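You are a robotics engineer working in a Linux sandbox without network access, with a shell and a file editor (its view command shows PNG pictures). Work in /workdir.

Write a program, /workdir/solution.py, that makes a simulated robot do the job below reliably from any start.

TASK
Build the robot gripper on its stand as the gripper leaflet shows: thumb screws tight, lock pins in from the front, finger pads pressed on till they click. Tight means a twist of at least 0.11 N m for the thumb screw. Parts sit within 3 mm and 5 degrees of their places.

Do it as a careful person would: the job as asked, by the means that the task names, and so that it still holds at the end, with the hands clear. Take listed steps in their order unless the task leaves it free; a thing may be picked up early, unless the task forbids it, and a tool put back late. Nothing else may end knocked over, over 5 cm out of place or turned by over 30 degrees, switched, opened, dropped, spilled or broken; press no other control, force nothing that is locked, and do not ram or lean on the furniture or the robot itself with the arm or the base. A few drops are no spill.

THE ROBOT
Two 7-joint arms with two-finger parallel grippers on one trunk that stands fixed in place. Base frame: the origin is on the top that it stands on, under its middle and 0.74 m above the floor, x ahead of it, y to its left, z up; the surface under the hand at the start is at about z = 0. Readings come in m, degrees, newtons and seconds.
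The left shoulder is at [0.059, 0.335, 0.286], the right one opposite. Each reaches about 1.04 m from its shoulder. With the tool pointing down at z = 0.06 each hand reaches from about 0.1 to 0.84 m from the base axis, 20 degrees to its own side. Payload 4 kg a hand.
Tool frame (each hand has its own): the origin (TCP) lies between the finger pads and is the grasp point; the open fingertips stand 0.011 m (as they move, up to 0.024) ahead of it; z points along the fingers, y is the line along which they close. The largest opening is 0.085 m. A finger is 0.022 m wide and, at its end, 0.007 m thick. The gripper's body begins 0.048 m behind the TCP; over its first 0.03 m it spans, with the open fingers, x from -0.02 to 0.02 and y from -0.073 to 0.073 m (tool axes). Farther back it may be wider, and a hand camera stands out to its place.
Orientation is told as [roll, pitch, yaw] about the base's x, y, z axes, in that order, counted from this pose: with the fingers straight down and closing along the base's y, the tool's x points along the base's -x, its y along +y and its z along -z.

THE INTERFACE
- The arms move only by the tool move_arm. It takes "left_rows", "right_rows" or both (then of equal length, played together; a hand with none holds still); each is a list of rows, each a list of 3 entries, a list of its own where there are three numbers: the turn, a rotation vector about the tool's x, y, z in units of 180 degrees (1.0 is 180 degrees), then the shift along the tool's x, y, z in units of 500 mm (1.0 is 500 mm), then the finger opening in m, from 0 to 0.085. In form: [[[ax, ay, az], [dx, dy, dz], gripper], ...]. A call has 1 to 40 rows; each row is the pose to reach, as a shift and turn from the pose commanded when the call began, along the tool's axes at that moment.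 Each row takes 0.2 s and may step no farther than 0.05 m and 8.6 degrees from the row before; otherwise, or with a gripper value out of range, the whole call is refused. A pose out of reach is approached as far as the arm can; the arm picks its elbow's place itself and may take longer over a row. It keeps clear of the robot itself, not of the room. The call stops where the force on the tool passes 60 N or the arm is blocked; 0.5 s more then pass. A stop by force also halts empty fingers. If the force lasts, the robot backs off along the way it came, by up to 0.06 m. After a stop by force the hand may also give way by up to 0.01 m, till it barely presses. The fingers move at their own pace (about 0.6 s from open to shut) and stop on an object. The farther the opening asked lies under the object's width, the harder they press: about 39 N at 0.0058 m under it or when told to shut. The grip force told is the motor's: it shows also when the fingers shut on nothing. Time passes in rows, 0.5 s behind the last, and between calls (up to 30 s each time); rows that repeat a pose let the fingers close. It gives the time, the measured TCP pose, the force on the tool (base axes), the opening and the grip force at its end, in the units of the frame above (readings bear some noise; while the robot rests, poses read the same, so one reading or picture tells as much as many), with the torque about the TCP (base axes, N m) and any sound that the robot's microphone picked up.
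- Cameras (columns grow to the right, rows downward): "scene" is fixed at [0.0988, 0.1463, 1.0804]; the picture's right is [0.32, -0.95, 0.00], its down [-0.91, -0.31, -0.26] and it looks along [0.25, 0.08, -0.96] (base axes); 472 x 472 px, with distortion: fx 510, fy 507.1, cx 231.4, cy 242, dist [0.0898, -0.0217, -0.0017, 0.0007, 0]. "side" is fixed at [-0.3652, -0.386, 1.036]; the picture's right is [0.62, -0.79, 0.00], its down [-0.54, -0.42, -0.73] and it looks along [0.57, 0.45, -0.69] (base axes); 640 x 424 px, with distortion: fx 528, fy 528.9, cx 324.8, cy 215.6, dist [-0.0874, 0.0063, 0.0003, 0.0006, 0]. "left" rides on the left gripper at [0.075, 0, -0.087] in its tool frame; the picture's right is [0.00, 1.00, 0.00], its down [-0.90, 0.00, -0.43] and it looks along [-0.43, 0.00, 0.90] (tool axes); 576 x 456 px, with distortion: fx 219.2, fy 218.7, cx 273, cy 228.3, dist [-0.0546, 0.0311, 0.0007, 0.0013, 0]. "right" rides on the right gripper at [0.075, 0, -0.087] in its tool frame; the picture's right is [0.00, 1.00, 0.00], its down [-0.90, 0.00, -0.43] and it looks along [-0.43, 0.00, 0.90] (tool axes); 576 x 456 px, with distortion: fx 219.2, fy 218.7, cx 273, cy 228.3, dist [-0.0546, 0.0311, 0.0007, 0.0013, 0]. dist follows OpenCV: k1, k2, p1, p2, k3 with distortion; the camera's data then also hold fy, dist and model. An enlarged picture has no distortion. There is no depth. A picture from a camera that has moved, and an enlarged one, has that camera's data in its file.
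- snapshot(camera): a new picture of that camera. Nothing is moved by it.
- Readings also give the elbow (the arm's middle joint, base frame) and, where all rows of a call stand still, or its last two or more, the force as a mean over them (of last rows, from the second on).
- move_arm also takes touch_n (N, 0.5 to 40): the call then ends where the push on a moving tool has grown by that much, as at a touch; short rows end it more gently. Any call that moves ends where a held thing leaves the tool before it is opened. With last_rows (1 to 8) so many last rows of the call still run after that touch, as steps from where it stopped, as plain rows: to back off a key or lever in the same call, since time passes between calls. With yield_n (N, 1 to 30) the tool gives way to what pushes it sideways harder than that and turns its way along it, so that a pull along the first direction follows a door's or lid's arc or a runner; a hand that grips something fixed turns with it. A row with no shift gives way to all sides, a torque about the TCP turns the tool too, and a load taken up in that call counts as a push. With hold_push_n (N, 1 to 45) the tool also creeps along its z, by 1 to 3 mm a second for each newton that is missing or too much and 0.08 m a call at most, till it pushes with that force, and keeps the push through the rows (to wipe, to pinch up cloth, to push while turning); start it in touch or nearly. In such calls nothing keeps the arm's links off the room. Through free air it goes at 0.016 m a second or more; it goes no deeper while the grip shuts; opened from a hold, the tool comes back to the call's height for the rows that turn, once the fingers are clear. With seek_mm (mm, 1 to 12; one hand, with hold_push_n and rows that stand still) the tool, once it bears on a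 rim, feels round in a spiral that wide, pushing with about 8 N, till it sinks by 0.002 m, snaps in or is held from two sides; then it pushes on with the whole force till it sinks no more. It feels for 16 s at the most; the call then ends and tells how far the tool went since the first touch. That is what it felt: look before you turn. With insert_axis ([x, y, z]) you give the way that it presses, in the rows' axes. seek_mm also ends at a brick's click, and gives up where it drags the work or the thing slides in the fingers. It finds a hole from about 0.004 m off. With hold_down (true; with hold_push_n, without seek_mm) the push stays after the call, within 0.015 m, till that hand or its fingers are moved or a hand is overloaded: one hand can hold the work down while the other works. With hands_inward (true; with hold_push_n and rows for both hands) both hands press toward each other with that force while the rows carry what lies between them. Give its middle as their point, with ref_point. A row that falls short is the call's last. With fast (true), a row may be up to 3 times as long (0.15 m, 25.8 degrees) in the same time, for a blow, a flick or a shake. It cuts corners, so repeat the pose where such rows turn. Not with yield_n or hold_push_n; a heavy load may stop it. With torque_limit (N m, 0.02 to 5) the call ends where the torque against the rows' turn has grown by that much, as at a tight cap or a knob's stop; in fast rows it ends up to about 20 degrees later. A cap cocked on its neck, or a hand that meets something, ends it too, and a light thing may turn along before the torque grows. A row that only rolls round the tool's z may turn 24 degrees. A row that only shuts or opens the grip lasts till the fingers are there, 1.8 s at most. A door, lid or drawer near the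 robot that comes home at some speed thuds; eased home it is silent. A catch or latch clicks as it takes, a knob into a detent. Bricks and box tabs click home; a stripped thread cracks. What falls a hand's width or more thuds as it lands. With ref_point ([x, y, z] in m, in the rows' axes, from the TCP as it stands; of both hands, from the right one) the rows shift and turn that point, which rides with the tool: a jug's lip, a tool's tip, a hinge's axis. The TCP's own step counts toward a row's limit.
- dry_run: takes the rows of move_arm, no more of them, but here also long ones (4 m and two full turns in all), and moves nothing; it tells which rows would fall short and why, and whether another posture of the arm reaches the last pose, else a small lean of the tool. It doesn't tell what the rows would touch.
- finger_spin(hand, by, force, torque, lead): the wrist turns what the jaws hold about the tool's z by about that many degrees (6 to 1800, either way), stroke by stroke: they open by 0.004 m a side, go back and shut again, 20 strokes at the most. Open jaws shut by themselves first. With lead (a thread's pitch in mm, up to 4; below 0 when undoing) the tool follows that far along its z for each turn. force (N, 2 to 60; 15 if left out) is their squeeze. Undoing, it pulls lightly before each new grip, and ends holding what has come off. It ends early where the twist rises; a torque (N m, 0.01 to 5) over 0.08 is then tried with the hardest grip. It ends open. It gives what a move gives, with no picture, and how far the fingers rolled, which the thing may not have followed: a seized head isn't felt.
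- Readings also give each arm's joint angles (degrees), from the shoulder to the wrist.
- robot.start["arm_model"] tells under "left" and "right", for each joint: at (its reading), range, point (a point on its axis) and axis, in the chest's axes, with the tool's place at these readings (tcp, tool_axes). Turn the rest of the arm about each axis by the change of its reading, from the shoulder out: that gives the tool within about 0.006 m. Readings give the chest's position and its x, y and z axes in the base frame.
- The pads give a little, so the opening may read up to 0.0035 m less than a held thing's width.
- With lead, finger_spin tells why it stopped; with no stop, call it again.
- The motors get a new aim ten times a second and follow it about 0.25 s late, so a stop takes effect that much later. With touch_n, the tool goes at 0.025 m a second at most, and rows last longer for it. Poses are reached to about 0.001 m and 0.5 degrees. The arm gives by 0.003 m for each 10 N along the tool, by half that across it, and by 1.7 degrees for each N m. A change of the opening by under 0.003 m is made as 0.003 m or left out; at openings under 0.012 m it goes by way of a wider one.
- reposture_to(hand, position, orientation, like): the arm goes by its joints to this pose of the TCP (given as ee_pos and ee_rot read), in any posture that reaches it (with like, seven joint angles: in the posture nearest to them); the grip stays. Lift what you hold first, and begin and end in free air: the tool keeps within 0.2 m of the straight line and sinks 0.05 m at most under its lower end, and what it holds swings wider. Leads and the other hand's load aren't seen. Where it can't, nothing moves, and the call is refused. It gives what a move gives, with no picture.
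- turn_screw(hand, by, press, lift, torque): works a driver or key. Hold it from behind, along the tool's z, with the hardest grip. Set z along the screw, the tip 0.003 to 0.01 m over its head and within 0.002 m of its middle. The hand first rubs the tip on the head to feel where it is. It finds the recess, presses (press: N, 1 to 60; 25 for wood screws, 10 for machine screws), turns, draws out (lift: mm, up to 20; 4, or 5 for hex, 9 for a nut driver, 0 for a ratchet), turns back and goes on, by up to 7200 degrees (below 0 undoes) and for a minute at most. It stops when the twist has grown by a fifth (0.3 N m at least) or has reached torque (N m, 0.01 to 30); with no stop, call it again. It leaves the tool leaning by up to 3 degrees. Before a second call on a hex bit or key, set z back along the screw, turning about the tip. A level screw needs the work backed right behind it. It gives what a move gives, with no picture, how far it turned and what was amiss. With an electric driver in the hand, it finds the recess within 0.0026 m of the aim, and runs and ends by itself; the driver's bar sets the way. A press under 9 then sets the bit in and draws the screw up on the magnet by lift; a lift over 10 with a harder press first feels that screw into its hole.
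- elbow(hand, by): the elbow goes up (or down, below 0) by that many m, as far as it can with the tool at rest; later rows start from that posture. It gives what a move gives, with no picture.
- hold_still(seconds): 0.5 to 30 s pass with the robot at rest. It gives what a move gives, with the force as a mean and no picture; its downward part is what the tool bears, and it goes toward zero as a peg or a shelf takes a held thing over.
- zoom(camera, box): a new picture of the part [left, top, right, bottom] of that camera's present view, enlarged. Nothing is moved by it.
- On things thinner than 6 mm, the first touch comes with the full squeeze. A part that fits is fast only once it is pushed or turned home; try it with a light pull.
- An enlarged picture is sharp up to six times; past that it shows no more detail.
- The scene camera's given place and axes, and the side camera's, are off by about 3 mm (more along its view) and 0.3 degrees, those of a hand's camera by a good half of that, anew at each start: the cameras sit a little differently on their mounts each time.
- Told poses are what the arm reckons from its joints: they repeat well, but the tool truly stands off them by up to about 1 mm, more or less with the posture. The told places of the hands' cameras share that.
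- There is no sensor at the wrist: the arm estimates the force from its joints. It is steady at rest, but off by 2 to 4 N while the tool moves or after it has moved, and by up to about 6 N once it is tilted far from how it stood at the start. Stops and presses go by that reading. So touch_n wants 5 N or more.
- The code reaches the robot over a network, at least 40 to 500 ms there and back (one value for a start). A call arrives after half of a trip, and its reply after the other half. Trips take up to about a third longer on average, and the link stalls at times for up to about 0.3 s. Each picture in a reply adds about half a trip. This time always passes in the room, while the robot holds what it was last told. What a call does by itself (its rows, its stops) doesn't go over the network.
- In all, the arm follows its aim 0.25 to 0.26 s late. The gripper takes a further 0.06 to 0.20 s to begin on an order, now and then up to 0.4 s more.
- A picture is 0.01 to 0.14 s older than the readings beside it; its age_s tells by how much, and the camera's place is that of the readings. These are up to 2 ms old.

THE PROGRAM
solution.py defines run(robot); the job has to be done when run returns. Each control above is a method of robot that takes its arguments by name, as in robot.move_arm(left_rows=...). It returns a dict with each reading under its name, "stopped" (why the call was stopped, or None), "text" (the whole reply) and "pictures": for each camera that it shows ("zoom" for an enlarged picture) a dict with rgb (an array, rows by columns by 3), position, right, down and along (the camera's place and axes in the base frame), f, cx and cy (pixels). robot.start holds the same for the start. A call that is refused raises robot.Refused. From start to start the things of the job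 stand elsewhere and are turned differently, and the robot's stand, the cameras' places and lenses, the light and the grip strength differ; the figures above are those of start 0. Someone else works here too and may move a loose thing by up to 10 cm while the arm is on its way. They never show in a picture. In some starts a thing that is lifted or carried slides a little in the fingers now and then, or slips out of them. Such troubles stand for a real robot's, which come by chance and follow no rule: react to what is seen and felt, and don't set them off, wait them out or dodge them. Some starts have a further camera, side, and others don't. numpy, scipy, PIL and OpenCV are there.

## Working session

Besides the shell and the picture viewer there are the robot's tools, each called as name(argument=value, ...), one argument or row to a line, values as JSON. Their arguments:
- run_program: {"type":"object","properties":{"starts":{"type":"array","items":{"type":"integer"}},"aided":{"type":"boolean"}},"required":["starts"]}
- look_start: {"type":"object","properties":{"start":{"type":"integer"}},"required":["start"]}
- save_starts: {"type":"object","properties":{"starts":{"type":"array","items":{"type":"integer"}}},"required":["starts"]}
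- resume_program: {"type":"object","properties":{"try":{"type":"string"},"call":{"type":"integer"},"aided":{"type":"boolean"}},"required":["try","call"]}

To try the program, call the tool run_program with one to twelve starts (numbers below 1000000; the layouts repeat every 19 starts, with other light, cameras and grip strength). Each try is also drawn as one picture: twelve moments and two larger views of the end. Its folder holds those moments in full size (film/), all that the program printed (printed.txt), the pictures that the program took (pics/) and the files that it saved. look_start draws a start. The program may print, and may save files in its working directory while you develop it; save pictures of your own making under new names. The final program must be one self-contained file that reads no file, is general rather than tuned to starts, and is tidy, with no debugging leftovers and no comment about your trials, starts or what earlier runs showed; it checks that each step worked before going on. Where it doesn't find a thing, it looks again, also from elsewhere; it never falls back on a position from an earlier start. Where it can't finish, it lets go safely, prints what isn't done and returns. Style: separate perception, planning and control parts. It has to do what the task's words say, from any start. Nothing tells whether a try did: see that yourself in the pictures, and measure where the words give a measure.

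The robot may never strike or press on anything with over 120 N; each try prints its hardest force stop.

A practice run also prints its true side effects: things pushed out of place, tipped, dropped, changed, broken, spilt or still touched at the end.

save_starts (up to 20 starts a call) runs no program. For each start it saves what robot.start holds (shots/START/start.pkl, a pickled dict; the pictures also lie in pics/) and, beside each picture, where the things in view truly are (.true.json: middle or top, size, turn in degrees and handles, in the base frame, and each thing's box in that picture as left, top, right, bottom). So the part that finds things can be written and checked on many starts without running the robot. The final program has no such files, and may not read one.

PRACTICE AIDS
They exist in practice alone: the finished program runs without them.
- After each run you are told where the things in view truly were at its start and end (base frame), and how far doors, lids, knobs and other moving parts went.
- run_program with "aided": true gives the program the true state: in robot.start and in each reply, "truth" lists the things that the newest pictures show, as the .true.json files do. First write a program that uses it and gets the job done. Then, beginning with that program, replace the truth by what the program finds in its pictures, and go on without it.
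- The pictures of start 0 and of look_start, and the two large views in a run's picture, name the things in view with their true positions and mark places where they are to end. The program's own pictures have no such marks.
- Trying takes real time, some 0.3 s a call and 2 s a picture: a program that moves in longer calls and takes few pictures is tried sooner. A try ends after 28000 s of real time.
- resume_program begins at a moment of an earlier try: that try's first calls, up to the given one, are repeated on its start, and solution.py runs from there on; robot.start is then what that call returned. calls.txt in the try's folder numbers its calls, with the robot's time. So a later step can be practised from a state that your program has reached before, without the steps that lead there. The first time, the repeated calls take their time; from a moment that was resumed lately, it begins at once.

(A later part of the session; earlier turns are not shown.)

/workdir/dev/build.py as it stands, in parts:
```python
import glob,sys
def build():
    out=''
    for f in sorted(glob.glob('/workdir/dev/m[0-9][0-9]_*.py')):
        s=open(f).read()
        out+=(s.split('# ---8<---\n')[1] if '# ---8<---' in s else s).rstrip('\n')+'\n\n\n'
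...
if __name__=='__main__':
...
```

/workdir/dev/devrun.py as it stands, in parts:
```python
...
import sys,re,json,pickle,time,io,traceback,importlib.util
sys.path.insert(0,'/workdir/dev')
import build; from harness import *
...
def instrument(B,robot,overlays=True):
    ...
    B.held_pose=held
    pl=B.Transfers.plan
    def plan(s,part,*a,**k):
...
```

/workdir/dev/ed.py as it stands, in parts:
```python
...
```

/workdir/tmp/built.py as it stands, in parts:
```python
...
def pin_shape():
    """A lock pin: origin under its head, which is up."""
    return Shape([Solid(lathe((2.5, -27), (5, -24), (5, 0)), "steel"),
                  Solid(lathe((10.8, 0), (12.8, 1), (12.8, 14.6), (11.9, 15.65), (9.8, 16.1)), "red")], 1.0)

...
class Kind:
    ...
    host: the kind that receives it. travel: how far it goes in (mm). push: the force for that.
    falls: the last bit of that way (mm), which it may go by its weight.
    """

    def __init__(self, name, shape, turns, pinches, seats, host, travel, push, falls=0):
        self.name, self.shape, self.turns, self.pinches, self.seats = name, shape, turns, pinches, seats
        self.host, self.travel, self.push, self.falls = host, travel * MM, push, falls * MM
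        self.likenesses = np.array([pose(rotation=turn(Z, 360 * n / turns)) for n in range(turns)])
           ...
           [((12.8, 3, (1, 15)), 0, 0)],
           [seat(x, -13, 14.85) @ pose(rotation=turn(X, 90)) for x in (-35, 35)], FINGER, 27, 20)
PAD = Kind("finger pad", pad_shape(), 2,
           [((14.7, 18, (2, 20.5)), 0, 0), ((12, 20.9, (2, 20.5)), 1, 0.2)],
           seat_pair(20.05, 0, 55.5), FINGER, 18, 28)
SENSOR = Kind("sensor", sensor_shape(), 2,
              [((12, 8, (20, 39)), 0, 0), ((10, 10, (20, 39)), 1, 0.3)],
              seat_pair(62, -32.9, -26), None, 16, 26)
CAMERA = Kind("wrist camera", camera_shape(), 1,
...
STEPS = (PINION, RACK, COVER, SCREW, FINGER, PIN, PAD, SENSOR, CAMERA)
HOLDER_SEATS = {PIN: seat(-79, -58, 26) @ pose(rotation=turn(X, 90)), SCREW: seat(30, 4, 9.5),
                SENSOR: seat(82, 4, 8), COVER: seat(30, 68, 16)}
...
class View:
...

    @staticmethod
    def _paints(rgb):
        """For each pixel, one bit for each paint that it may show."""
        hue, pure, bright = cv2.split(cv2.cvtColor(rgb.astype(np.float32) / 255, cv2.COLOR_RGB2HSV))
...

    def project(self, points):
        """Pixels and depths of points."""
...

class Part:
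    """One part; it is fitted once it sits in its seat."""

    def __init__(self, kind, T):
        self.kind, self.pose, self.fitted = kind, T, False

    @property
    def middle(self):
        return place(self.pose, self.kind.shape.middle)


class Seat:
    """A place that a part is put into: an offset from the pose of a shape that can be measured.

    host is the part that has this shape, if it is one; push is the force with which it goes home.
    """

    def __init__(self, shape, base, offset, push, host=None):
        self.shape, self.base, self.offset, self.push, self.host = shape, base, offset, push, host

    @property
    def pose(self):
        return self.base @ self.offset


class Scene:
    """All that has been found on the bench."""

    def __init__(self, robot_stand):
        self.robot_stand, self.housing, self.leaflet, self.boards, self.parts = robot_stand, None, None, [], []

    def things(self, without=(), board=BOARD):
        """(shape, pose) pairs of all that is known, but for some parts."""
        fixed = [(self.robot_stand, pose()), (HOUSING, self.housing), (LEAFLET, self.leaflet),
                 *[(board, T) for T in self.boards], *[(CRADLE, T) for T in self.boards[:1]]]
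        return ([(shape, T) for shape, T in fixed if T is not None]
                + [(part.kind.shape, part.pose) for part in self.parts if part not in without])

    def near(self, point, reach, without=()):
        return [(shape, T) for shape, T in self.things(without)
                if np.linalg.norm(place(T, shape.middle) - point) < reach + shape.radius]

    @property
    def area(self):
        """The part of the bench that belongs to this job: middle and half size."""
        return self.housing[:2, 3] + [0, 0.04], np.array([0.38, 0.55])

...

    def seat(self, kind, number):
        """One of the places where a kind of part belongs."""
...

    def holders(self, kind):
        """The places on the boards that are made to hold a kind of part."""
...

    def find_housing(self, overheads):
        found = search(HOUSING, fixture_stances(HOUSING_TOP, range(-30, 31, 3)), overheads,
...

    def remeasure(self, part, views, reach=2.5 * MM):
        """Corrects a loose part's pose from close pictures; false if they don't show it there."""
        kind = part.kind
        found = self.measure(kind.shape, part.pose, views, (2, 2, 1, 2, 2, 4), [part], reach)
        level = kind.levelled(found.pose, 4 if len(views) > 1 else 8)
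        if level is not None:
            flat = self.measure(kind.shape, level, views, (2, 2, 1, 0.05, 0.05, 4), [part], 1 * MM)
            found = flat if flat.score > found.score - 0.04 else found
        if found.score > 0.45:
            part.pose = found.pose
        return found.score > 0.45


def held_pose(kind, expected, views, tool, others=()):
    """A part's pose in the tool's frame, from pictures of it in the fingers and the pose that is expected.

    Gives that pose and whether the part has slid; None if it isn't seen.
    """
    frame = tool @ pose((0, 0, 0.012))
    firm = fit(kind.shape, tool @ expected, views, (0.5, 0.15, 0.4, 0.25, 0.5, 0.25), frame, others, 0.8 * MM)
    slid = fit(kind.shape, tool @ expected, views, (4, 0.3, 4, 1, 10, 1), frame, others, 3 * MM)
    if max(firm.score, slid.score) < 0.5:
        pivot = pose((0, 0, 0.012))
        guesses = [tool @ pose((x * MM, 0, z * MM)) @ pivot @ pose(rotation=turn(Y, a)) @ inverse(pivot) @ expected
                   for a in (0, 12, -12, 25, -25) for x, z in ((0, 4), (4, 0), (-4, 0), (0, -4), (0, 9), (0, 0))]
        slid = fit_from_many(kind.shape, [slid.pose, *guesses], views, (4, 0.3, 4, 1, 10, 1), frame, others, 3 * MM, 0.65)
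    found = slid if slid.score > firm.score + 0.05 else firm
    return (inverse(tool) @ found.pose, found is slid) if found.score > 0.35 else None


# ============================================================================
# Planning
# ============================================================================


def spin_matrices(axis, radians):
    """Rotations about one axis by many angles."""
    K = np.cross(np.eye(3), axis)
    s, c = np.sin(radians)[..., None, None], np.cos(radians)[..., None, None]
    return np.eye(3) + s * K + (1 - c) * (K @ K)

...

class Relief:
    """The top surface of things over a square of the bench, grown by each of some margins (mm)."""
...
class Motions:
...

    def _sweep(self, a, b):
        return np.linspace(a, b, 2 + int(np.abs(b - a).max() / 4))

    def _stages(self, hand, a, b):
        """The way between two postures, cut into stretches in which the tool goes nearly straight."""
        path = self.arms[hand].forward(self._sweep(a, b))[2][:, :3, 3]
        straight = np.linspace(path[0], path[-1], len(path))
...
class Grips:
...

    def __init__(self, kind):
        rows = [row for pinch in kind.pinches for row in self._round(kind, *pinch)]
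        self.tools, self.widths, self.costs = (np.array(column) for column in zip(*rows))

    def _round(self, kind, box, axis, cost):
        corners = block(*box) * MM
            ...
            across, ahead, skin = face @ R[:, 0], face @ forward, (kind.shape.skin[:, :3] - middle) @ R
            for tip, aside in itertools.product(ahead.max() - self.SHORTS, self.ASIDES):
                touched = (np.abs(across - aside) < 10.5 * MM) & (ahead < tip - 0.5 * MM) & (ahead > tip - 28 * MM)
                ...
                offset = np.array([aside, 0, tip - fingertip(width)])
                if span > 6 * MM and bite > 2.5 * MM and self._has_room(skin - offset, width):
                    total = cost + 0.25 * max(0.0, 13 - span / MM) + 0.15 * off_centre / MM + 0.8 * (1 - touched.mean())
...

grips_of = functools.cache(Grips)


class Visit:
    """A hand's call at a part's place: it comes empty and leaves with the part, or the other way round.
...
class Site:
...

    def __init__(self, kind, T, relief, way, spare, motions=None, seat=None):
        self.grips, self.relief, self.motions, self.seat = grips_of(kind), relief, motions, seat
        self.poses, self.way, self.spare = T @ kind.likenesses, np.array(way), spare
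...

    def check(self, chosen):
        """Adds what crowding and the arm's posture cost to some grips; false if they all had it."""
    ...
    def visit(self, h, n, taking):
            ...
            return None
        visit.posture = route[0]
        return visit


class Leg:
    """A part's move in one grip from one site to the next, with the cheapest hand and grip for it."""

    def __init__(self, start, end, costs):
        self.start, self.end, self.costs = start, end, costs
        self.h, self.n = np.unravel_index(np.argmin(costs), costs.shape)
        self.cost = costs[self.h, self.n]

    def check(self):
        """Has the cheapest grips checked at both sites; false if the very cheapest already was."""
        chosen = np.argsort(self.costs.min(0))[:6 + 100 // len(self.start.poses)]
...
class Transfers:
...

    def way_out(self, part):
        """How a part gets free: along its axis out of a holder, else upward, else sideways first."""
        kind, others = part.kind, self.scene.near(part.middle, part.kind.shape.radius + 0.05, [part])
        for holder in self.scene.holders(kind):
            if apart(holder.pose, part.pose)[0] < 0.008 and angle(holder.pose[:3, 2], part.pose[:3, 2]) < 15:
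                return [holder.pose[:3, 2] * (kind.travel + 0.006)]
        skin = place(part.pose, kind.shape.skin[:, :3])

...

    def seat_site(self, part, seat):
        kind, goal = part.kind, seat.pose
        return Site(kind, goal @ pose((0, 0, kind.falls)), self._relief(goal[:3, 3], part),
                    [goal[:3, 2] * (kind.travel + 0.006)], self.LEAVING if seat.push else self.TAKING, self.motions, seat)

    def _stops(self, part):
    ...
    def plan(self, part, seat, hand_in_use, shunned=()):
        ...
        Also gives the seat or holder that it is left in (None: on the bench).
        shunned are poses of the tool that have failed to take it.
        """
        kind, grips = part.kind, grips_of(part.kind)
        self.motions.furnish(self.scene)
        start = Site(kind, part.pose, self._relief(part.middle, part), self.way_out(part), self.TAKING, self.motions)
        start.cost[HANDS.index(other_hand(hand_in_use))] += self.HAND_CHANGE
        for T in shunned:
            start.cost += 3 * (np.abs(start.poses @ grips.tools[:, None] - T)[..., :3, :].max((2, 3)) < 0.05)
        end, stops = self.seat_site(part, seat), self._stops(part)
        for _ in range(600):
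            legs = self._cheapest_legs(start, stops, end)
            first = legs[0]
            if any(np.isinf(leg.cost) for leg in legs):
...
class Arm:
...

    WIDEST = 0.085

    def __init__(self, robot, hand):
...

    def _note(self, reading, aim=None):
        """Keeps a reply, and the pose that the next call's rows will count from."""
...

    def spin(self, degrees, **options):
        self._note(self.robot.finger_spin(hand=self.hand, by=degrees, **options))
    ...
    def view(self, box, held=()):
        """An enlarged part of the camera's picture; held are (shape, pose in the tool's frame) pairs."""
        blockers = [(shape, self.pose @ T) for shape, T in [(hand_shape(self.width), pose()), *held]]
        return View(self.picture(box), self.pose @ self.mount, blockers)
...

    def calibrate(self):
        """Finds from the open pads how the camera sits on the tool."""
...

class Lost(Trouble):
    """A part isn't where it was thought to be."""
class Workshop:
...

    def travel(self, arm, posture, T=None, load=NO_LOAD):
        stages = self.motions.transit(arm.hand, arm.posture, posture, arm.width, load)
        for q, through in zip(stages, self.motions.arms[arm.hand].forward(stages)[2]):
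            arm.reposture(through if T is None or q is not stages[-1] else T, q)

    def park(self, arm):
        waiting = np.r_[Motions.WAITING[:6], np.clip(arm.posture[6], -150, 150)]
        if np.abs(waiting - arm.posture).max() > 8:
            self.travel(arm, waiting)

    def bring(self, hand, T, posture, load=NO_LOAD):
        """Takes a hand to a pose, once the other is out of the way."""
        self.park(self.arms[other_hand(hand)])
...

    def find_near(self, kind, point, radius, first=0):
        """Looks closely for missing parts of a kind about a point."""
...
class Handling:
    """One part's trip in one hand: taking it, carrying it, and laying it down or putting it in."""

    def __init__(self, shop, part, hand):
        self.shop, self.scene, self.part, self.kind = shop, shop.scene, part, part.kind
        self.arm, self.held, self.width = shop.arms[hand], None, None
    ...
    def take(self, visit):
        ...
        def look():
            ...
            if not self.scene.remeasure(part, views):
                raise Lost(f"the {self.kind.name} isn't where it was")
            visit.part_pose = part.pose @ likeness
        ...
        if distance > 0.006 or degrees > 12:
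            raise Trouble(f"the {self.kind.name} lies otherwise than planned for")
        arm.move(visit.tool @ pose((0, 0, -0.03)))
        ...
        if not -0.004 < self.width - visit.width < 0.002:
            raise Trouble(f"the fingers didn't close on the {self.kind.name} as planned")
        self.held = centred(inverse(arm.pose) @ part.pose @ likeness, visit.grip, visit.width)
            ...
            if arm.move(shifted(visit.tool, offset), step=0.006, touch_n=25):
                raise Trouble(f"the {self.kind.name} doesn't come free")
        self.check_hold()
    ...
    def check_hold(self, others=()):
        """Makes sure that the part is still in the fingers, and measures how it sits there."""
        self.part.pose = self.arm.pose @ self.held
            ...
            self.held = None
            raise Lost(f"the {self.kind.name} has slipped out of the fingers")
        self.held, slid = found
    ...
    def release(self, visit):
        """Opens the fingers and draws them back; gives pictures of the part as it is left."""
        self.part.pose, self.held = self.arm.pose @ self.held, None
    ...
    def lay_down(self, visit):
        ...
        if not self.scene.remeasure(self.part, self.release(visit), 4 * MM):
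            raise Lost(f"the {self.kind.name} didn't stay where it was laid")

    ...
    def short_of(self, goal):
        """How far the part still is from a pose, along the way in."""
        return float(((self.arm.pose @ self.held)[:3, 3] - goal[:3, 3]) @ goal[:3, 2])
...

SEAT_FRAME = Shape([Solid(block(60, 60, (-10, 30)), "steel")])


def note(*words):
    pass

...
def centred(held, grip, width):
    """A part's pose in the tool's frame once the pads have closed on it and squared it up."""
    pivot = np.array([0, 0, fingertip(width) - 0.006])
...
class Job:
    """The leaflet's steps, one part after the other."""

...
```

```bash
cd /workdir; cp -r dev tmp/dev_bak1; python - <<'E'
import sys; sys.path.insert(0,'dev')
from ed import *
# ---- kinds
sub('m11','lathe((2.5, -27), (5, -24), (5, 0))','lathe((2.9, -27), (5, -24.5), (5, 0))')
sub('m12','HOLDER_SEATS = {PIN: seat(-79, -58, 26) @ pose(rotation=turn(X, 90))','JAW_PARTS, PITCH_RADIUS = (RACK, FINGER, PIN, PAD), 0.012\nHOLDER_SEATS = {PIN: seat(-79, -58, 25.8) @ pose(rotation=turn(X, 90.9))')
# ---- view
sub('m20','''    def project(self, points):''','''    def moved(self, change):
        """The same picture with its camera, and the hand that it shows, moved by a change of pose."""
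        other = copy.copy(self)
        other.camera, other.blockers = change @ self.camera, [(shape, change @ T) for shape, T in self.blockers]
        other.eye = other.camera[:3, 3]
        return other

    def project(self, points):''')
# ---- scene
span('m22','class Part:','class Scene:','''class Part:
    """One part; once it is fitted, it has the number of its seat."""

    def __init__(self, kind, T):
        self.kind, self.pose, self.number = kind, T, None

    @property
    def middle(self):
        return place(self.pose, self.kind.shape.middle)


class Seat:
    """A place that a part is put into: an offset from the pose of a shape that can be measured.

    host is the part that has this shape, if it is one; push is the force with which it goes home.
    """

    def __init__(self, shape, base, offset, push, host=None):
        self.shape, self.base, self.offset, self.push, self.host = shape, base, offset, push, host

    @property
    def pose(self):
        return self.base @ self.offset

    def holds(self, part):
        """Whether a part is in this place, wholly or partly."""
        offset = inverse(self.pose) @ part.pose
        return (np.hypot(*offset[:2, 3]) < 0.005 and -0.004 < offset[2, 3] < part.kind.travel
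                and angle(offset[:3, 2], Z) < 15)


''')
sub('m22','''    """All that has been found on the bench."""

    def __init__(self, robot_stand):
        self.robot_stand, self.housing, self.leaflet, self.boards, self.parts = robot_stand, None, None, [], []
''','''    """All that has been found on the bench; closed tells how far the jaws have slid inward."""

    def __init__(self, robot_stand):
        self.robot_stand, self.housing, self.leaflet, self.boards, self.parts = robot_stand, None, None, [], []
        self.closed = 0.0
''')
span('m22','    def seat(self, kind, number):','    def holders(','''    def loose(self, kind):
        return [part for part in self.parts if part.kind is kind and part.number is None]

    def fitted(self, kind, number):
        return next((part for part in self.parts if part.kind is kind and part.number == number), None)

    def home(self, kind, number):
        """The pose of a fitted part, as the jaws stand now."""
        if kind is PINION:
            return self.housing @ kind.seats[0] @ pose(rotation=turn(Z, np.degrees(self.closed / PITCH_RADIUS)))
        return self.housing @ pose(X * self.closed * (1 - 2 * number) * (kind in JAW_PARTS)) @ kind.seats[number]

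    def slide_jaws(self, closed):
        self.closed = closed
        for part in self.parts:
            if part.number is not None:
                part.pose = self.home(part.kind, part.number)

    def seat(self, kind, number):
        """One of the places where a kind of part belongs."""
        host = kind.host and self.fitted(kind.host, number % len(kind.host.seats))
        shape, base = (host.kind.shape, host.pose) if host else (HOUSING, self.housing)
        return Seat(shape, base, inverse(base) @ self.home(kind, number), kind.push, host)

''')
sub('m22','''    def find_housing(self''','''    def holder_of(self, part):
        return next((holder for holder in self.holders(part.kind) if holder.holds(part)), None)

    def find_housing(self''')
span('m22','    def remeasure(self','def held_pose','''    def remeasure(self, part, views, reach=2.5 * MM):
        """Corrects a loose part's pose from close pictures; false if they don't show it there."""
        kind, held = part.kind, self.holder_of(part)
        tilt = 0.3 if held else 2
        found = self.measure(kind.shape, part.pose, views, (2, 2, 1, tilt, tilt, 0.3 if held else 4), [part], reach)
        level = None if held else kind.levelled(found.pose, 4 if len(views) > 1 else 8)
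        if level is not None:
            flat = self.measure(kind.shape, level, views, (2, 2, 1, 0.05, 0.05, 4), [part], 1 * MM)
            found = flat if flat.score > found.score - 0.04 else found
        if found.score > 0.45:
            part.pose = found.pose
        return found.score > 0.45

    def follow_board(self, point, view, drag):
        """Measures the board at a point anew, which may have been dragged some way, with all that is on it.

        Gives how far it has moved at that point.
        """
        n = np.argmin([np.linalg.norm(board[:3, 3] - point) for board in self.boards])
        found = fit_from_many(BOARD, [shifted(self.boards[n], drag * share) for share in (0, 0.5, 1)], [view],
                              (3, 3, 0.1, 0.02, 0.02, 2), pose(point), (), 3 * MM)
        change = found.pose @ inverse(self.boards[n]) if found.edges > 0.35 else pose()
        for part in self.parts:
            if np.all(np.abs(place(inverse(self.boards[n]), part.middle)[:2]) < BOARD.corners.max(0)[:2]):
                part.pose = change @ part.pose
        self.boards[n] = change @ self.boards[n]
        return np.linalg.norm(place(change, point) - point)

    def anchored(self, view):
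        """A picture of the housing, its camera moved so that it shows the housing just where that is known to be."""
        found = self.measure(HOUSING, self.housing, [view], (1.5, 1.5, 1, 0.1, 0.1, 0.3))
        return view.moved(self.housing @ inverse(found.pose)) if found.edges > 0.4 else view

    def measure_jaws(self, views):
        """Finds how far the jaws have slid, from the topmost parts on them."""
        shifts = []
        for number in (0, 1):
            part = self.fitted(FINGER, number) or self.fitted(RACK, number)
            if part:
                guesses = [part.pose @ pose(X * shift * MM) for shift in (0, 3, -3, 6, -6)]
                found = fit_from_many(part.kind.shape, guesses, views, (3, 0.3, 0.3, 0.3, 0.3, 0.5), part.pose,
                                      self.near(part.middle, 0.1, [part]), 1.5 * MM, 0.5)
                shifts += [(inverse(part.pose) @ found.pose)[0, 3]] * (found.edges > 0.4)
        if shifts:
            self.slide_jaws(self.closed + np.mean(shifts))

    def misfit(self, part, number, views):
        """How a part stands off its seat, in the seat's frame; None if it isn't seen there."""
        kind, home = part.kind, self.home(part.kind, number)
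        lifts = [pose(Z * height) for height in np.arange(0, kind.travel + 0.004, 0.004)]
        slides = {RACK: [pose(X * shift * MM) for shift in (0, 3, -3)],
                  PINION: [pose(rotation=turn(Z, yaw)) for yaw in (0, 10, -10)]}.get(kind, [pose()])
        others = self.near(home[:3, 3], kind.shape.radius + 0.1, [part])
        found = max((fit(kind.shape, home @ lift @ slide, views, (2 if kind is RACK else 0.7, 0.7, 3, 1.5, 1.5, 4),
                         home @ lift, others, 1.5 * MM) for lift in lifts for slide in slides), key=lambda s: s.score)
        if found.edges < 0.45 or found.paint < 0.5:
            return None
        part.pose = kind.most_like(found.pose, home)
        return inverse(home) @ part.pose


''')
sub('m22','(0.5, 0.15, 0.4, 0.25, 0.5, 0.25)','(0.5, 0.15, 0.4, 0.25, 0.8, 0.25)')
# ---- motion
sub('m32','''    def _sweep(self, a, b):
        return''','''    @staticmethod
    def sweep(a, b):
        return''')
sub('m32','self._sweep','self.sweep',0)
# ---- grasp
sub('m33','''    def __init__(self, kind):
        rows = [row for pinch in kind.pinches for row in self._round(kind, *pinch)]
        self.tools, self.widths, self.costs = (np.array(column) for column in zip(*rows))

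    def _round(self, kind, box, axis, cost):''','''    def __init__(self, rows):
        self.tools, self.widths, self.costs = (np.array(column) for column in zip(*rows))

    @classmethod
    @functools.cache
    def of(cls, kind):
        return cls([row for pinch in kind.pinches for row in cls._round(kind, *pinch)])

    @classmethod
    def _round(cls, kind, box, axis, cost):''')
sub('m33','ahead.max() - self.SHORTS, self.ASIDES','ahead.max() - cls.SHORTS, cls.ASIDES')
sub('m33','self._has_room(skin','cls._has_room(skin')
sub('m33','''grips_of = functools.cache(Grips)


''','')
sub('m33','''    def __init__(self, kind, T, relief, way, spare, motions=None, seat=None):
        self.grips, self.relief, self.motions, self.seat = grips_of(kind), relief, motions, seat''','''    def __init__(self, kind, T, relief, way, spare, motions=None, seat=None, grips=None):
        self.grips, self.relief, self.motions, self.seat = grips or Grips.of(kind), relief, motions, seat''')
sub('m33','''    def check(self, chosen):''','''    def shun(self, tool):
        """Raises the cost of the grips that are close to a pose of the tool."""
        self.cost += 3 * (np.abs(self.poses @ self.grips.tools[:, None] - tool)[..., :3, :].max((2, 3)) < 0.2)

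    def check(self, chosen):''')
sub('m33','''        visit.posture = route[0]
        return visit
''','''        visit.posture = route[0]
        return visit

    def best_visit(self, hands, taking):
        """The cheapest visit of all with one of some hands (None: there is none)."""
        allowed = np.where(np.isin(HANDS, hands), 0, np.inf)[:, None]
        while True:
            leg = Leg(self, self, self.grips.costs + self.cost.min(2) + allowed)
            if np.isinf(leg.cost):
                return None
            visit = None if leg.check() else self.visit(leg.h, leg.n, taking)
            if visit:
                return visit
''')
sub('m33','''    def way_out(self, part):
        """How a part gets free: along its axis out of a holder, else upward, else sideways first."""
        kind, others = part.kind, self.scene.near(part.middle, part.kind.shape.radius + 0.05, [part])
        for holder in self.scene.holders(kind):
            if apart(holder.pose, part.pose)[0] < 0.008 and angle(holder.pose[:3, 2], part.pose[:3, 2]) < 15:
                return [holder.pose[:3, 2] * (kind.travel + 0.006)]
''','''    def way_out(self, part, seat):
        """How a part gets free: along its axis out of a holder or its seat, else upward, else sideways first."""
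        kind, others = part.kind, self.scene.near(part.middle, part.kind.shape.radius + 0.05, [part])
        for holder in (*self.scene.holders(kind), seat):
            if holder.holds(part):
                return [holder.pose[:3, 2] * (kind.travel + 0.006)]
''')
sub('m33','''    def seat_site(self, part, seat):
        kind, goal = part.kind, seat.pose
        return Site(kind, goal @ pose((0, 0, kind.falls)), self._relief(goal[:3, 3], part),
                    [goal[:3, 2] * (kind.travel + 0.006)], self.LEAVING if seat.push else self.TAKING, self.motions, seat)
''','''    def seat_site(self, part, seat, grips=None):
        kind, goal = part.kind, seat.pose
        return Site(kind, goal @ pose((0, 0, kind.falls)), self._relief(goal[:3, 3], part),
                    [goal[:3, 2] * (kind.travel + 0.006)], self.LEAVING if seat.push else self.TAKING,
                    self.motions, seat, grips)

    def set_aside(self, part, hand, grip):
        """A visit that leaves a part on the bench in the grip that it is in, lying steadily if it can."""
        kind = part.kind
        upright = np.linalg.solve(grip.tools[0, :3, :3].T, -Z)
        for up, spot in itertools.product([up for up, _ in kind.rests] + [upright], self.free_spots(2)):
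            relief = self._relief(spot, part)
            for yaw in (0, 180, 90, -90):
                visit = Site(kind, kind.lying(up, yaw, spot), relief, [0.02 * Z], self.TAKING, self.motions,
                             grips=grip).best_visit([hand], False)
                if visit:
                    return visit
        raise Trouble(f"no place found to lay the {kind.name} down")

    def nudge(self, part, offset):
        """A visit that grips a fitted part to slide it by an offset (None: there is no room)."""
        self.motions.furnish(self.scene)
        return Site(part.kind, part.pose, self._relief(part.middle, part), [offset], 0.008,
                    self.motions).best_visit(HANDS, True)
''')
sub('m33','''        shunned are poses of the tool that have failed to take it.
        """
        kind, grips = part.kind, grips_of(part.kind)''','''        shunned are poses of the tool at which something went wrong before.
        """
        kind, grips = part.kind, Grips.of(part.kind)''')
sub('m33','''self.way_out(part), self.TAKING, self.motions)''','''self.way_out(part, seat),
                     self.TAKING, self.motions)''')
span('m33','        for T in shunned:','        for _ in range(600)','''        end, stops = self.seat_site(part, seat), self._stops(part)
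        for site, tool in itertools.product((start, end), shunned):
            site.shun(tool)
''')
# ---- arm
span('m40','    def _note(self','    def spin(','''    @property
    def clicked(self):
        return "click" in self.reading["text"]

    def _note(self, reading, aim=None):
        """Keeps a reply and the pose that the next call's rows will count from; true if it got to its aim."""
        self.reading = reading
        distance, degrees = apart(self.pose, self.pose if aim is None else aim)
        arrived = not reading["stopped"] and distance < 3 * MM and degrees < 2
        self.aim = aim if arrived and aim is not None else self.pose
        return arrived

    def _play(self, poses, **options):
        """One call whose rows are these poses."""
        rows = [[(rotvec(T[:3, :3]) / np.pi).round(7).tolist(), (T[:3, 3] / 0.5).round(7).tolist(), self.opening]
                for T in inverse(self.aim) @ np.array(poses)]
        reading = self.robot.move_arm(**{f"{self.hand}_rows": rows}, **options)
        return self._note(reading, None if "hold_push_n" in options else poses[-1])

    def try_move(self, *poses, step=0.04, **options):
        """Goes through poses in straight lines; false if it was stopped or fell short."""
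        rows = []
        for a, b in itertools.pairwise([self.aim, *poses]):
            distance, degrees = apart(a, b)
            count = int(max(distance / step, degrees / 7)) + 1
            rows += [between(a, b, (n + 1) / count) for n in range(count)]
        return all(self._play(rows[first:first + 40], **options) for first in range(0, len(rows), 40))

    def move(self, *poses, **options):
        if not self.try_move(*poses, **options):
            raise Trouble(f"the {self.hand} hand didn't get where it should ({self.reading['stopped']})")

    def set_opening(self, opening):
        self.opening = float(np.clip(opening, 0, self.WIDEST))
        self._play([self.aim])

    def seek(self, direction, force):
        """Pushes along a direction and feels round for the way in."""
        self._play([self.aim] * 5, hold_push_n=force, seek_mm=2, insert_axis=(direction @ self.aim[:3, :3]).tolist())

    def reposture(self, T, posture):
        """Goes to a pose by the joints; false if the robot knows no way there."""
        angles = Rotation.from_matrix(T[:3, :3] @ TOOL_DOWN).as_euler("xyz", degrees=True)
        try:
            reading = self.robot.reposture_to(hand=self.hand, position=T[:3, 3].tolist(),
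                                              orientation=angles.tolist(), like=posture.tolist())
        except self.robot.Refused:
            return False
        if not self._note(reading, T):
            raise Trouble(f"the {self.hand} arm was stopped on its way ({reading['stopped']})")
        return True

''')
sub('m40','''        blockers = [(shape, self.pose @ T) for shape, T in [(hand_shape(self.width), pose()), *held]]''','''        gap = max(0.0, self.width - 1.5 * MM * (self.opening < self.width - 2 * MM))
        blockers = [(shape, self.pose @ T) for shape, T in [(hand_shape(gap), pose()), *held]]''')
sub('m40','''    def calibrate(self):''','''    def view_of(self, shape, T, margin=0.004, held=()):
        return self.view(self.box_round(place(T, shape.corners), margin), held)

    def has_in_sight(self, point):
        """Whether the camera sees a point past the hand itself."""
        x, y, z = place(inverse(self.pose @ self.mount), point)
        return abs(x) < z and -0.85 * z < y < 0.1 * z

    def calibrate(self):''')
# ---- workshop
span('m41','    def travel(','    def park(','''    def travel(self, arm, posture, T=None, load=NO_LOAD):
        """Takes an arm to a posture; a stretch that the robot won't go by its joints is gone in rows."""
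        joints = self.motions.arms[arm.hand]
        stages = [arm.posture, *self.motions.transit(arm.hand, arm.posture, posture, arm.width, load)]
        for start, end in itertools.pairwise(stages):
            *way, last = joints.forward(Motions.sweep(start, end))[2][1:]
            last = T if T is not None and end is stages[-1] else last
            if not arm.reposture(last, end):
                arm.move(*way, last)
                arm.reposture(last, end)

''')
sub('m41','''    def find_near(self''','''    def look_at_assembly(self):
        """Two pictures of the housing from its front, with the jaws measured in them."""
        self.motions.furnish(self.scene)
        point, views = place(self.scene.housing, (0, -0.01, 0.012)), []
        for sides in ((35, 55, 15, 80, 110), (-35, -55, -15, -80, -110)):
            sights = (self.scene.housing[:3, :3] @ turn(Z, yaw) @ turn(X, lean) @ -Z for lean in (35, 22) for yaw in sides)
            found = next(filter(None, (self.motions.viewpoint(self.postures, point, sight, 0.25) for sight in sights)), None)
            if found:
                arm = self.bring(*found)
                arm.set_opening(Arm.WIDEST)
                views.append(self.scene.anchored(arm.view_of(ASSEMBLY_FRAME, self.scene.housing)))
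        if not views:
            raise Trouble("no hand can look at the housing")
        self.scene.measure_jaws(views)
        return views

    def find_near(self''')
sub('m41','''class Lost(Trouble):''','''SEAT_FRAME = Shape([Solid(block(60, 60, (-10, 30)), "steel")])
ASSEMBLY_FRAME = Shape([Solid(np.vstack([block(148, (-48, 27), (-33, 25)), block(56, 20, (70, 78))]), "steel")])


class Lost(Trouble):''')
E
cat > dev/m42_handle.py <<'E'
from m41_hands import *
# ---8<---
class Handling:
    """One part's trip in one hand: taking it, carrying it, and laying it down or putting it in.

    held is the part's pose in the tool's frame for as long as the fingers have it.
    """

    def __init__(self, shop, part, visit):
        self.shop, self.scene, self.part, self.kind = shop, shop.scene, part, part.kind
        self.arm, self.visit, self.held, self.width = shop.arms[visit.hand], visit, None, None

    @property
    def grip(self):
        return Grips([(inverse(self.held), self.visit.width, 0)])

    def _view_past(self, shape, T):
        return self.arm.view_of(shape, T, held=[(self.kind.shape, self.held)])

    def _approach(self):
        """Brings the open fingers round the part, measuring it on the way."""
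        arm, part, visit = self.arm, self.part, self.visit
        self.shop.bring(visit.hand, visit.empty_path()[1], visit.posture)
        arm.set_opening(visit.opening)
        likeness, planned, views = inverse(part.pose) @ visit.part_pose, part.pose, []

        def look():
            views.append(arm.view_of(self.kind.shape, part.pose, 0.008))
            if not self.scene.remeasure(part, views):
                raise Lost(f"the {self.kind.name} isn't where it was")
            visit.part_pose = part.pose @ likeness

        if arm.has_in_sight(part.middle):
            look()
        arm.move(visit.empty_path()[0])
        look()
        distance, degrees = apart(planned, part.pose)
        if distance > 0.006 or degrees > 12:
            raise Trouble(f"the {self.kind.name} lies otherwise than planned for")
        arm.move(visit.tool @ pose((0, 0, -0.03)))
        arm.move(visit.tool, step=0.004, touch_n=8)
        look()
        arm.move(visit.tool)

    def _close(self, opening=0.0):
        self.arm.set_opening(opening)
        self.width = self.arm.width
        if not -0.004 < self.width - self.visit.width < 0.002:
            self.held = None
            raise Trouble(f"the fingers didn't close on the {self.kind.name} as planned")
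        if self.held is None:
            self.held = centred(inverse(self.arm.pose) @ self.visit.part_pose, self.visit.grip, self.visit.width)

    def _draw_out(self):
        """Draws a pin out of its block in a light grip, and lets go if it binds and drags the loose board."""
        arm, start, pull = self.arm, self.visit.tool, self.visit.way[0] / 3
        mouth = self.scene.holder_of(self.part).pose[:3, 3]
        self.scene.follow_board(mouth, arm.view(Arm.WHOLE), 0 * pull)
        self._close(self.visit.width - 1.2 * MM)
        for n in (1, 2, 3):
            arm.move(shifted(start, n * pull), step=0.003)
            if self.scene.follow_board(mouth, arm.view(Arm.WHOLE), pull) > 3 * MM:
                self.release()
                raise Trouble(f"the {self.kind.name} binds in its holder")
        self._close()

    def take(self):
        self._approach()
        if self.kind is PIN and self.scene.holder_of(self.part):
            self._draw_out()
        else:
            self._close()
            if not self.arm.try_move(*[shifted(self.visit.tool, offset) for offset in self.visit.way],
                                     step=0.006, touch_n=25):
                self.arm.try_move(self.visit.tool, step=0.003, touch_n=10)
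                self.release()
                raise Trouble(f"the {self.kind.name} doesn't come free")
        self.check_hold()
        self.arm.move(self.visit.loaded_path()[-1])

    def nudge(self):
        """Grips a fitted part, slides it along the visit's way and lets go."""
        self._approach()
        self._close()
        self.arm.try_move(shifted(self.arm.aim, self.visit.way[0]), step=0.001, touch_n=15)
        self.release()

    def check_hold(self):
        """Makes sure that the part is still in the fingers, and measures how it sits there."""
        self.part.pose, found = self.arm.pose @ self.held, None
        if self.arm.width > self.width - 0.004:
            view = self.arm.view_of(self.kind.shape, self.part.pose, 0.006)
            others = self.scene.near(self.part.middle, self.kind.shape.radius + 0.03, [self.part])
            found = held_pose(self.kind, self.held, [view], self.arm.pose, others)
        if found is None:
            self.held = None
            raise Lost(f"the {self.kind.name} has slipped out of the fingers")
        self.held = found[0]
        self.part.pose = self.arm.pose @ self.held

    def has_slid(self):
        """Whether the part sits in the fingers otherwise than its visit was planned for."""
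        distance, degrees = apart(inverse(self.held), self.visit.grip)
        return distance > 2 * MM or degrees > 4

    def carry(self, visit):
        self.visit = visit
        load = place(self.held, self.kind.shape.skin[::10, :3])
        self.shop.motions.furnish(self.scene, [self.part])
        self.shop.bring(visit.hand, visit.loaded_path()[-1], visit.posture, load)
        self.check_hold()

    def tool_for(self, T, height=0.0):
        """The pose of the tool that brings the part to a pose, or to some height along that pose's z."""
        return T @ pose((0, 0, height)) @ inverse(self.held)

    def release(self):
        """Opens the fingers and draws them back; gives pictures of the part as it is left."""
        self.part.pose, self.held = self.arm.pose @ self.held, None
        self.arm.set_opening(self.visit.opening)
        views = [self.arm.view_of(self.kind.shape, self.part.pose)]
        back = self.arm.aim @ pose((0, 0, -Visit.BACK))
        self.arm.move(self.arm.aim @ pose((0, 0, -0.02)), step=0.01)
        self.arm.move(back)
        views.append(self.arm.view_of(self.kind.shape, self.part.pose, 0.008))
        self.arm.move(cruising(back))
        return views

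    def lay_down(self):
        """Sets the carried part down on the bench."""
        goal = self.visit.part_pose
        self.arm.move(self.tool_for(shifted(goal, 0.012 * Z)))
        self.check_hold()
        self.arm.try_move(self.tool_for(shifted(goal, -0.002 * Z)), step=0.0012, touch_n=5)
        if not self.scene.remeasure(self.part, self.release(), 4 * MM):
            raise Lost(f"the {self.kind.name} didn't stay where it was laid")

    def _short_of(self, goal):
        """How far the part still is from a pose, along the way in."""
        return float(((self.arm.pose @ self.held)[:3, 3] - goal[:3, 3]) @ goal[:3, 2])

    def _push_on(self, goal, force):
        """Goes straight on from where the part is till it meets a force."""
        way = self._short_of(goal) + 0.002 + force * Arm.GIVE
        self.arm.try_move(shifted(self.arm.aim, -way * goal[:3, 2]), step=0.0006, touch_n=force)

    def _insert(self, goal, push):
        """Puts the lined-up part in; true if it went all the way."""
        kind, arm = self.kind, self.arm
        arm.move(self.tool_for(goal, kind.travel + 0.002))
        arm.try_move(self.tool_for(goal, -0.001), step=0.0015, touch_n=6)
        note("touch", self._short_of(goal), inverse(goal) @ arm.pose @ self.held)
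        if self._short_of(goal) > kind.falls + kind.snaps + 0.0015:
            arm.seek(-goal[:3, 2], 8)
            note("seek", self._short_of(goal), inverse(goal) @ arm.pose @ self.held)
        if push > 12 and self._short_of(goal) < kind.snaps + 0.003:
            self._push_on(goal, push)
            note("push", self._short_of(goal), inverse(goal) @ arm.pose @ self.held)
        self.check_hold()
        note("end", self._short_of(goal), inverse(goal) @ arm.pose @ self.held)
        return self._short_of(goal) < kind.falls + 0.0025

    def put_in(self, seat):
        """Puts the carried part into a seat or holder, measuring both just before it."""
        likeness = inverse(seat.pose) @ self.visit.part_pose @ pose((0, 0, -self.kind.falls))
        views = [self._view_past(SEAT_FRAME, seat.pose)]
        self.scene.measure_seat(seat, views, [self.part])
        for _ in range(3):
            self.arm.move(self.tool_for(seat.pose @ likeness, self.kind.travel + 0.006))
            self.check_hold()
            views[1:] = [self._view_past(SEAT_FRAME, seat.pose)]
            self.scene.measure_seat(seat, views, [self.part])
            goal = seat.pose @ likeness
            if self._insert(goal, seat.push):
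                return self.release()
            self.arm.move(shifted(self.arm.aim, goal[:3, 2] * (self.kind.travel + 0.006 - self._short_of(goal))),
                          step=0.003)
            self.check_hold()
        raise Trouble(f"the {self.kind.name} doesn't go in")


def tighten(shop, seat):
    """Turns a screw that stands in its hole till it is tight, holding it high to keep off the rack's post."""
    grip = pose((0, 0, 0.0295 + fingertip(0.02)), TOOL_DOWN)
    tools = [seat.pose @ pose(rotation=turn(Z, yaw)) @ grip for yaw in range(0, 360, 30)]
    shop.motions.furnish(shop.scene)
    hand, tool, posture = shop.motions.reach(shop.postures, tools)
    arm, offset = shop.bring(hand, cruising(tool), posture), inverse(seat.pose) @ tool
    arm.set_opening(0.03)
    views = [arm.view_of(SEAT_FRAME, seat.pose)]
    arm.move(shifted(tool, 0.04 * Z))
    shop.scene.measure_seat(seat, views + [arm.view_of(SEAT_FRAME, seat.pose)])
    tight = False
    for _ in range(6):
        arm.move(pose((seat.pose @ offset)[:3, 3], arm.aim[:3, :3]), step=0.005, touch_n=10)
        tight = "twist" in arm.spin(720, lead=0.7, torque=0.18)
        if tight:
            break
    arm.move(cruising(arm.aim))
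    return tight


def note(*words):
    pass


def centred(held, grip, width):
    """A part's pose in the tool's frame once the pads have closed on it and squared it up."""
    pivot = np.array([0, 0, fingertip(width) - 0.006])
    spin = Rotation.align_vectors([Y], [held[:3, :3] @ grip[:3, 1]])[0].as_matrix()
    T = pose(pivot + spin @ (held[:3, 3] - pivot), spin @ held[:3, :3])
    return shifted(T, -Y * (T @ grip)[1, 3])
E
cat > dev/m50_job.py <<'E'
from m42_handle import *
# ---8<---
# ============================================================================
# The job
# ============================================================================


class Job:
    """The leaflet's steps, one part after the other."""

    ATTEMPTS = 9

    def __init__(self, robot):
        self.shop = Workshop(robot)
        self.scene = self.shop.scene
        self.transfers = Transfers(self.shop.motions, self.scene)
        self.handling = None

    def prepare(self):
        self.shop.find_stand()
        self.shop.take_stock()

    def next_part(self, kind, seat):
        for yaw in (180, 90):
            if not self.scene.loose(kind):
                self.shop.take_stock(yaw)
        if not self.scene.loose(kind):
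            raise Unfinished(f"no {kind.name} is found")
        return min(self.scene.loose(kind), key=lambda part: np.linalg.norm(part.middle - seat.pose[:3, 3]))

    def move_on(self, part, seat, shunned):
        """Takes a part one leg on its way; true if that leg ends in its seat."""
        taking, leaving, stop = self.transfers.plan(part, seat, self.shop.in_use, shunned)
        handling = self.handling = Handling(self.shop, part, taking)
        handling.take()
        handling.carry(leaving)
        if stop and handling.has_slid():
            leaving = self.transfers.seat_site(part, stop, handling.grip).best_visit([leaving.hand], False)
            if not leaving:
                raise Trouble(f"the {part.kind.name} has slid in the fingers")
            handling.carry(leaving)
        if not stop:
            handling.lay_down()
            return False
        views = handling.put_in(stop)
        if stop is not seat and not self.scene.remeasure(part, views):
            raise Lost(f"the {part.kind.name} didn't stay in its holder")
        return stop is seat

    def let_go(self):
        """After trouble: lays down what a hand still holds, and lifts that hand clear."""
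        handling, self.handling = self.handling, None
        if handling and handling.held is not None:
            handling.arm.try_move(cruising(handling.arm.aim))
            handling.carry(self.transfers.set_aside(handling.part, handling.arm.hand, handling.grip))
            handling.lay_down()
        self.shop.lift_hands()

    def standing_out(self, part, number):
        """How far a part stands out of its seat, by a look from two sides."""
        misfit = self.scene.misfit(part, number, self.shop.look_at_assembly())
        note("misfit", misfit)
        if misfit is None:
            raise Lost(f"the {part.kind.name} isn't seen in its seat")
        if part.kind is PINION:
            self.scene.slide_jaws(self.scene.closed + np.radians(heading(misfit[:3, 0])) * PITCH_RADIUS)
        if part.kind is RACK and number == 0:
            self.scene.slide_jaws(self.scene.closed + misfit[0, 3])
        return misfit[2, 3] + part.kind.shape.radius * np.radians(max(0.0, angle(misfit[:3, 2], Z) - 2))

    def secure(self, part, number):
        """Checks a part that has been put in, and tightens it if it is a screw."""
        proud = self.standing_out(part, number)
        if part.kind is SCREW and proud < SCREW.falls + 0.0025:
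            if not tighten(self.shop, self.scene.seat(SCREW, number)):
                raise Trouble("the thumb screw doesn't get tight")
            proud = self.standing_out(part, number)
        if proud > 0.0015:
            raise Trouble(f"the {part.kind.name} isn't home")
        part.number, part.pose = number, self.scene.home(part.kind, number)

    def fit_part(self, kind, number):
        shunned = []
        for _ in range(self.ATTEMPTS):
            seat = self.scene.seat(kind, number)
            part = self.next_part(kind, seat)
            try:
                if self.move_on(part, seat, shunned):
                    return self.secure(part, number)
            except Trouble as trouble:
                print(f"Trying again: {trouble}.")
                if self.handling and not isinstance(trouble, Lost):
                    shunned.append(self.handling.visit.tool)
                self.let_go()
                if isinstance(trouble, Lost):
                    self.shop.find_again(part)
        raise Unfinished(f"the {kind.name} couldn't be fitted")

    def centre_jaws(self, tolerance):
        """Slides the jaws back to their places, if they have left them."""
        for _ in range(3):
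            note("closed", self.scene.closed)
            if abs(self.scene.closed) < tolerance:
                return
            handles = [self.scene.fitted(PAD, n) or self.scene.fitted(FINGER, n) or self.scene.fitted(RACK, n)
                       for n in (0, 1)]
            for part in filter(None, handles):
                visit = self.transfers.nudge(part, -self.scene.closed * part.pose[:3, 0])
                if visit:
                    self.handling = Handling(self.shop, part, visit)
                    self.handling.nudge()
                    self.scene.slide_jaws(0.0)
                    self.shop.look_at_assembly()
                    break

    def build(self):
        for kind in STEPS:
            for number in range(len(kind.seats)):
                if not self.scene.fitted(kind, number):
                    self.fit_part(kind, number)
                    if kind is not PINION:
                        self.centre_jaws(0.002)
        self.centre_jaws(0.0008)
        for arm in self.shop.arms.values():
            self.shop.park(arm)


def run(robot):
    job = Job(robot)
    job.prepare()
    job.build()
E
python - <<'E'
import sys; sys.path.insert(0,'/workdir/dev')
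from ed import *
sub('m31','''class Relief:''','''class Unfinished(Exception):
    """The job can't be finished."""


class Relief:''')
sub('m40','    WIDEST = 0.085\n','    WIDEST, GIVE, WHOLE = 0.085, 0.0003, (60, 0, 516, 361)\n')
sub('m41','''    def bring(self''','''    def lift_hands(self):
        """Opens each hand that is down at the work a little, and draws it back and up."""
        for arm in self.arms.values():
            if arm.pose[2, 3] < CRUISE - 0.01:
                arm.set_opening(max(arm.opening, arm.width + 0.005 * (arm.opening < arm.width - 0.002)))
                back = arm.aim @ pose((0, 0, -Visit.BACK))
                arm.try_move(back, cruising(back), step=0.02)

    def bring(self''')
sub('m12','''    falls: the last bit of that way (mm), which it may go by its weight.
    """

    def __init__(self, name, shape, turns, pinches, seats, host, travel, push, falls=0):''','''    falls: the last bit of that way (mm), which it may go by its weight; snaps: the bit that takes the force.
    """

    def __init__(self, name, shape, turns, pinches, seats, host, travel, push, falls=0, snaps=0):''')
sub('m12','''self.host, self.travel, self.push, self.falls = host, travel * MM, push, falls * MM''','''self.host, self.travel, self.push, self.falls, self.snaps = host, travel * MM, push, falls * MM, snaps * MM''')
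sub('m12','FINGER, 27, 20)','FINGER, 27, 20, snaps=3)')
sub('m12','FINGER, 18, 28)','FINGER, 18, 28, snaps=8)')
sub('m12','None, 16, 26)','None, 16, 26, snaps=8)',0)
s=open('/workdir/dev/devrun.py').read()
s=s.replace("    pl=B.Transfers.plan","""    mf=B.Scene.misfit
    def misfit(s,part,number,views):
        r=mf(s,part,number,views); name=part.kind.name.split()[-1]
        for v in views: overlay(part.kind.shape,part.pose,[v],f'misfit {name}')
        dump('misfit_'+name,views,dict(kind=part.kind,number=number,views=views,scene=s,part=part)); return r
    B.Scene.misfit=misfit
    B.print=lambda *a: (print(*a),robot.say('!!',*a))
    pl=B.Transfers.plan""")
open('/workdir/dev/devrun.py','w').write(s)
E
sed -i "s/\^(==|/^(==|!!|/" dev/lg
cat > solution.py <<'E'
import sys; sys.path.insert(0,'/workdir/dev')
import devrun
def run(robot): devrun.run(robot)
E
python dev/build.py tmp/built.py; python -m pyflakes tmp/built.py 2>&1 | head
```

```text
python3.13: No module named pyflakes
```

run_program(
  starts=[0],
)

```text
start 0: the program ran to its end; ended at 232 s after 115 calls; force stops 0; side effects: none; picture: runs/018_start0/film.png
truly, at the start (base frame, m): jaw rack middle [0.533, 0.571, 0.018], turned 80.0 degrees; gripper finger middle [0.327, 0.562, 0.042], turned -77.0 degrees; lock pin middle [0.209, 0.519, 0.026], turned -77.0 degrees; jaw sensor middle [0.299, 0.375, 0.033], turned -77.0 degrees; jaw rack middle [0.29, 0.257, 0.019], turned 115.0 degrees; gripper finger middle [0.415, 0.092, 0.042], turned 45.0 degrees; lock pin middle [0.309, 0.07, 0.026], turned -91.0 degrees; jaw sensor middle [0.363, -0.092, 0.033], turned -91.0 degrees; jaw pinion middle [0.228, 0.676, 0.012], turned -72.0 degrees; gripper cover middle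 [0.428, -0.043, 0.019], turned -91.0 degrees; wrist camera middle [0.223, -0.012, 0.01], turned 179.0 degrees; finger pad middle [0.232, 0.372, 0.019], turned -77.0 degrees; thumb screw middle [0.288, 0.426, 0.027], turned 103.0 degrees; finger pad middle [0.302, -0.098, 0.019], turned 65.0 degrees; thumb screw middle [0.364, -0.04, 0.027], turned 89.0 degrees; right parts board middle [0.36, -0.01, 0.018], turned -91.0 degrees
truly, at the end (base frame, m): jaw rack middle [0.365, 0.253, 0.076], turned 90.0 degrees; gripper finger middle [0.327, 0.562, 0.042], turned -77.0 degrees; lock pin middle [0.209, 0.519, 0.026], turned -77.0 degrees; jaw sensor middle [0.299, 0.375, 0.033], turned -77.0 degrees; jaw rack middle [0.351, 0.267, 0.076], turned -90.0 degrees; gripper finger middle [0.415, 0.092, 0.042], turned 45.0 degrees; lock pin middle [0.309, 0.07, 0.026], turned -91.0 degrees; jaw sensor middle [0.363, -0.092, 0.033], turned -91.0 degrees; jaw pinion middle [0.358, 0.26, 0.07], turned -176.0 degrees; gripper cover middle [0.428, -0.043, 0.019], turned -91.0 degrees; wrist camera middle [0.223, -0.012, 0.01], turned 179.0 degrees; finger pad middle [0.232, 0.372, 0.019], turned -77.0 degrees; thumb screw middle [0.288, 0.426, 0.027], turned 103.0 degrees; finger pad middle [0.302, -0.098, 0.019], turned 65.0 degrees; thumb screw middle [0.364, -0.04, 0.027], turned 89.0 degrees; left parts board middle [0.277, 0.454, 0.018], turned -77.0 degrees
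workdir/runs/018_start0/built.py", line 2412, in fit_part
    return self.secure(part, number)
           ~~~~~~~~~~~^^^^^^^^^^^^^^
  File "/workdir/runs/018_start0/built.py", line 2396, in secure
    proud = self.standing_out(part, number)
  File "/workdir/runs/018_start0/built.py", line 2384, in standing_out
    misfit = self.scene.misfit(part, number, self.shop.look_at_assembly())
                                             ~~~~~~~~~~~~~~~~~~~~~~~~~~^^
  File "/workdir/runs/018_start0/built.py", line 2078, in look_at_assembly
    self.scene.measure_jaws(views)
    ~~~~~~~~~~~~~~~~~~~~~~~^^^^^^^
  File "/workdir/runs/018_start0/built.py", line 1144, in measure_jaws
    shifts += [(inverse(part.pose) @ found.pose)[0, 3]] * (found.edges > 0.4)
              ~~~~~~~~~~~~~~~~~~~~~~~~~~~~~~~~~~~~~~~~~~^~~~~~~~~~~~~~~~~~~~~
TypeError: can't multiply sequence by non-int of type 'numpy.bool'

calls 115 cpu 16
```

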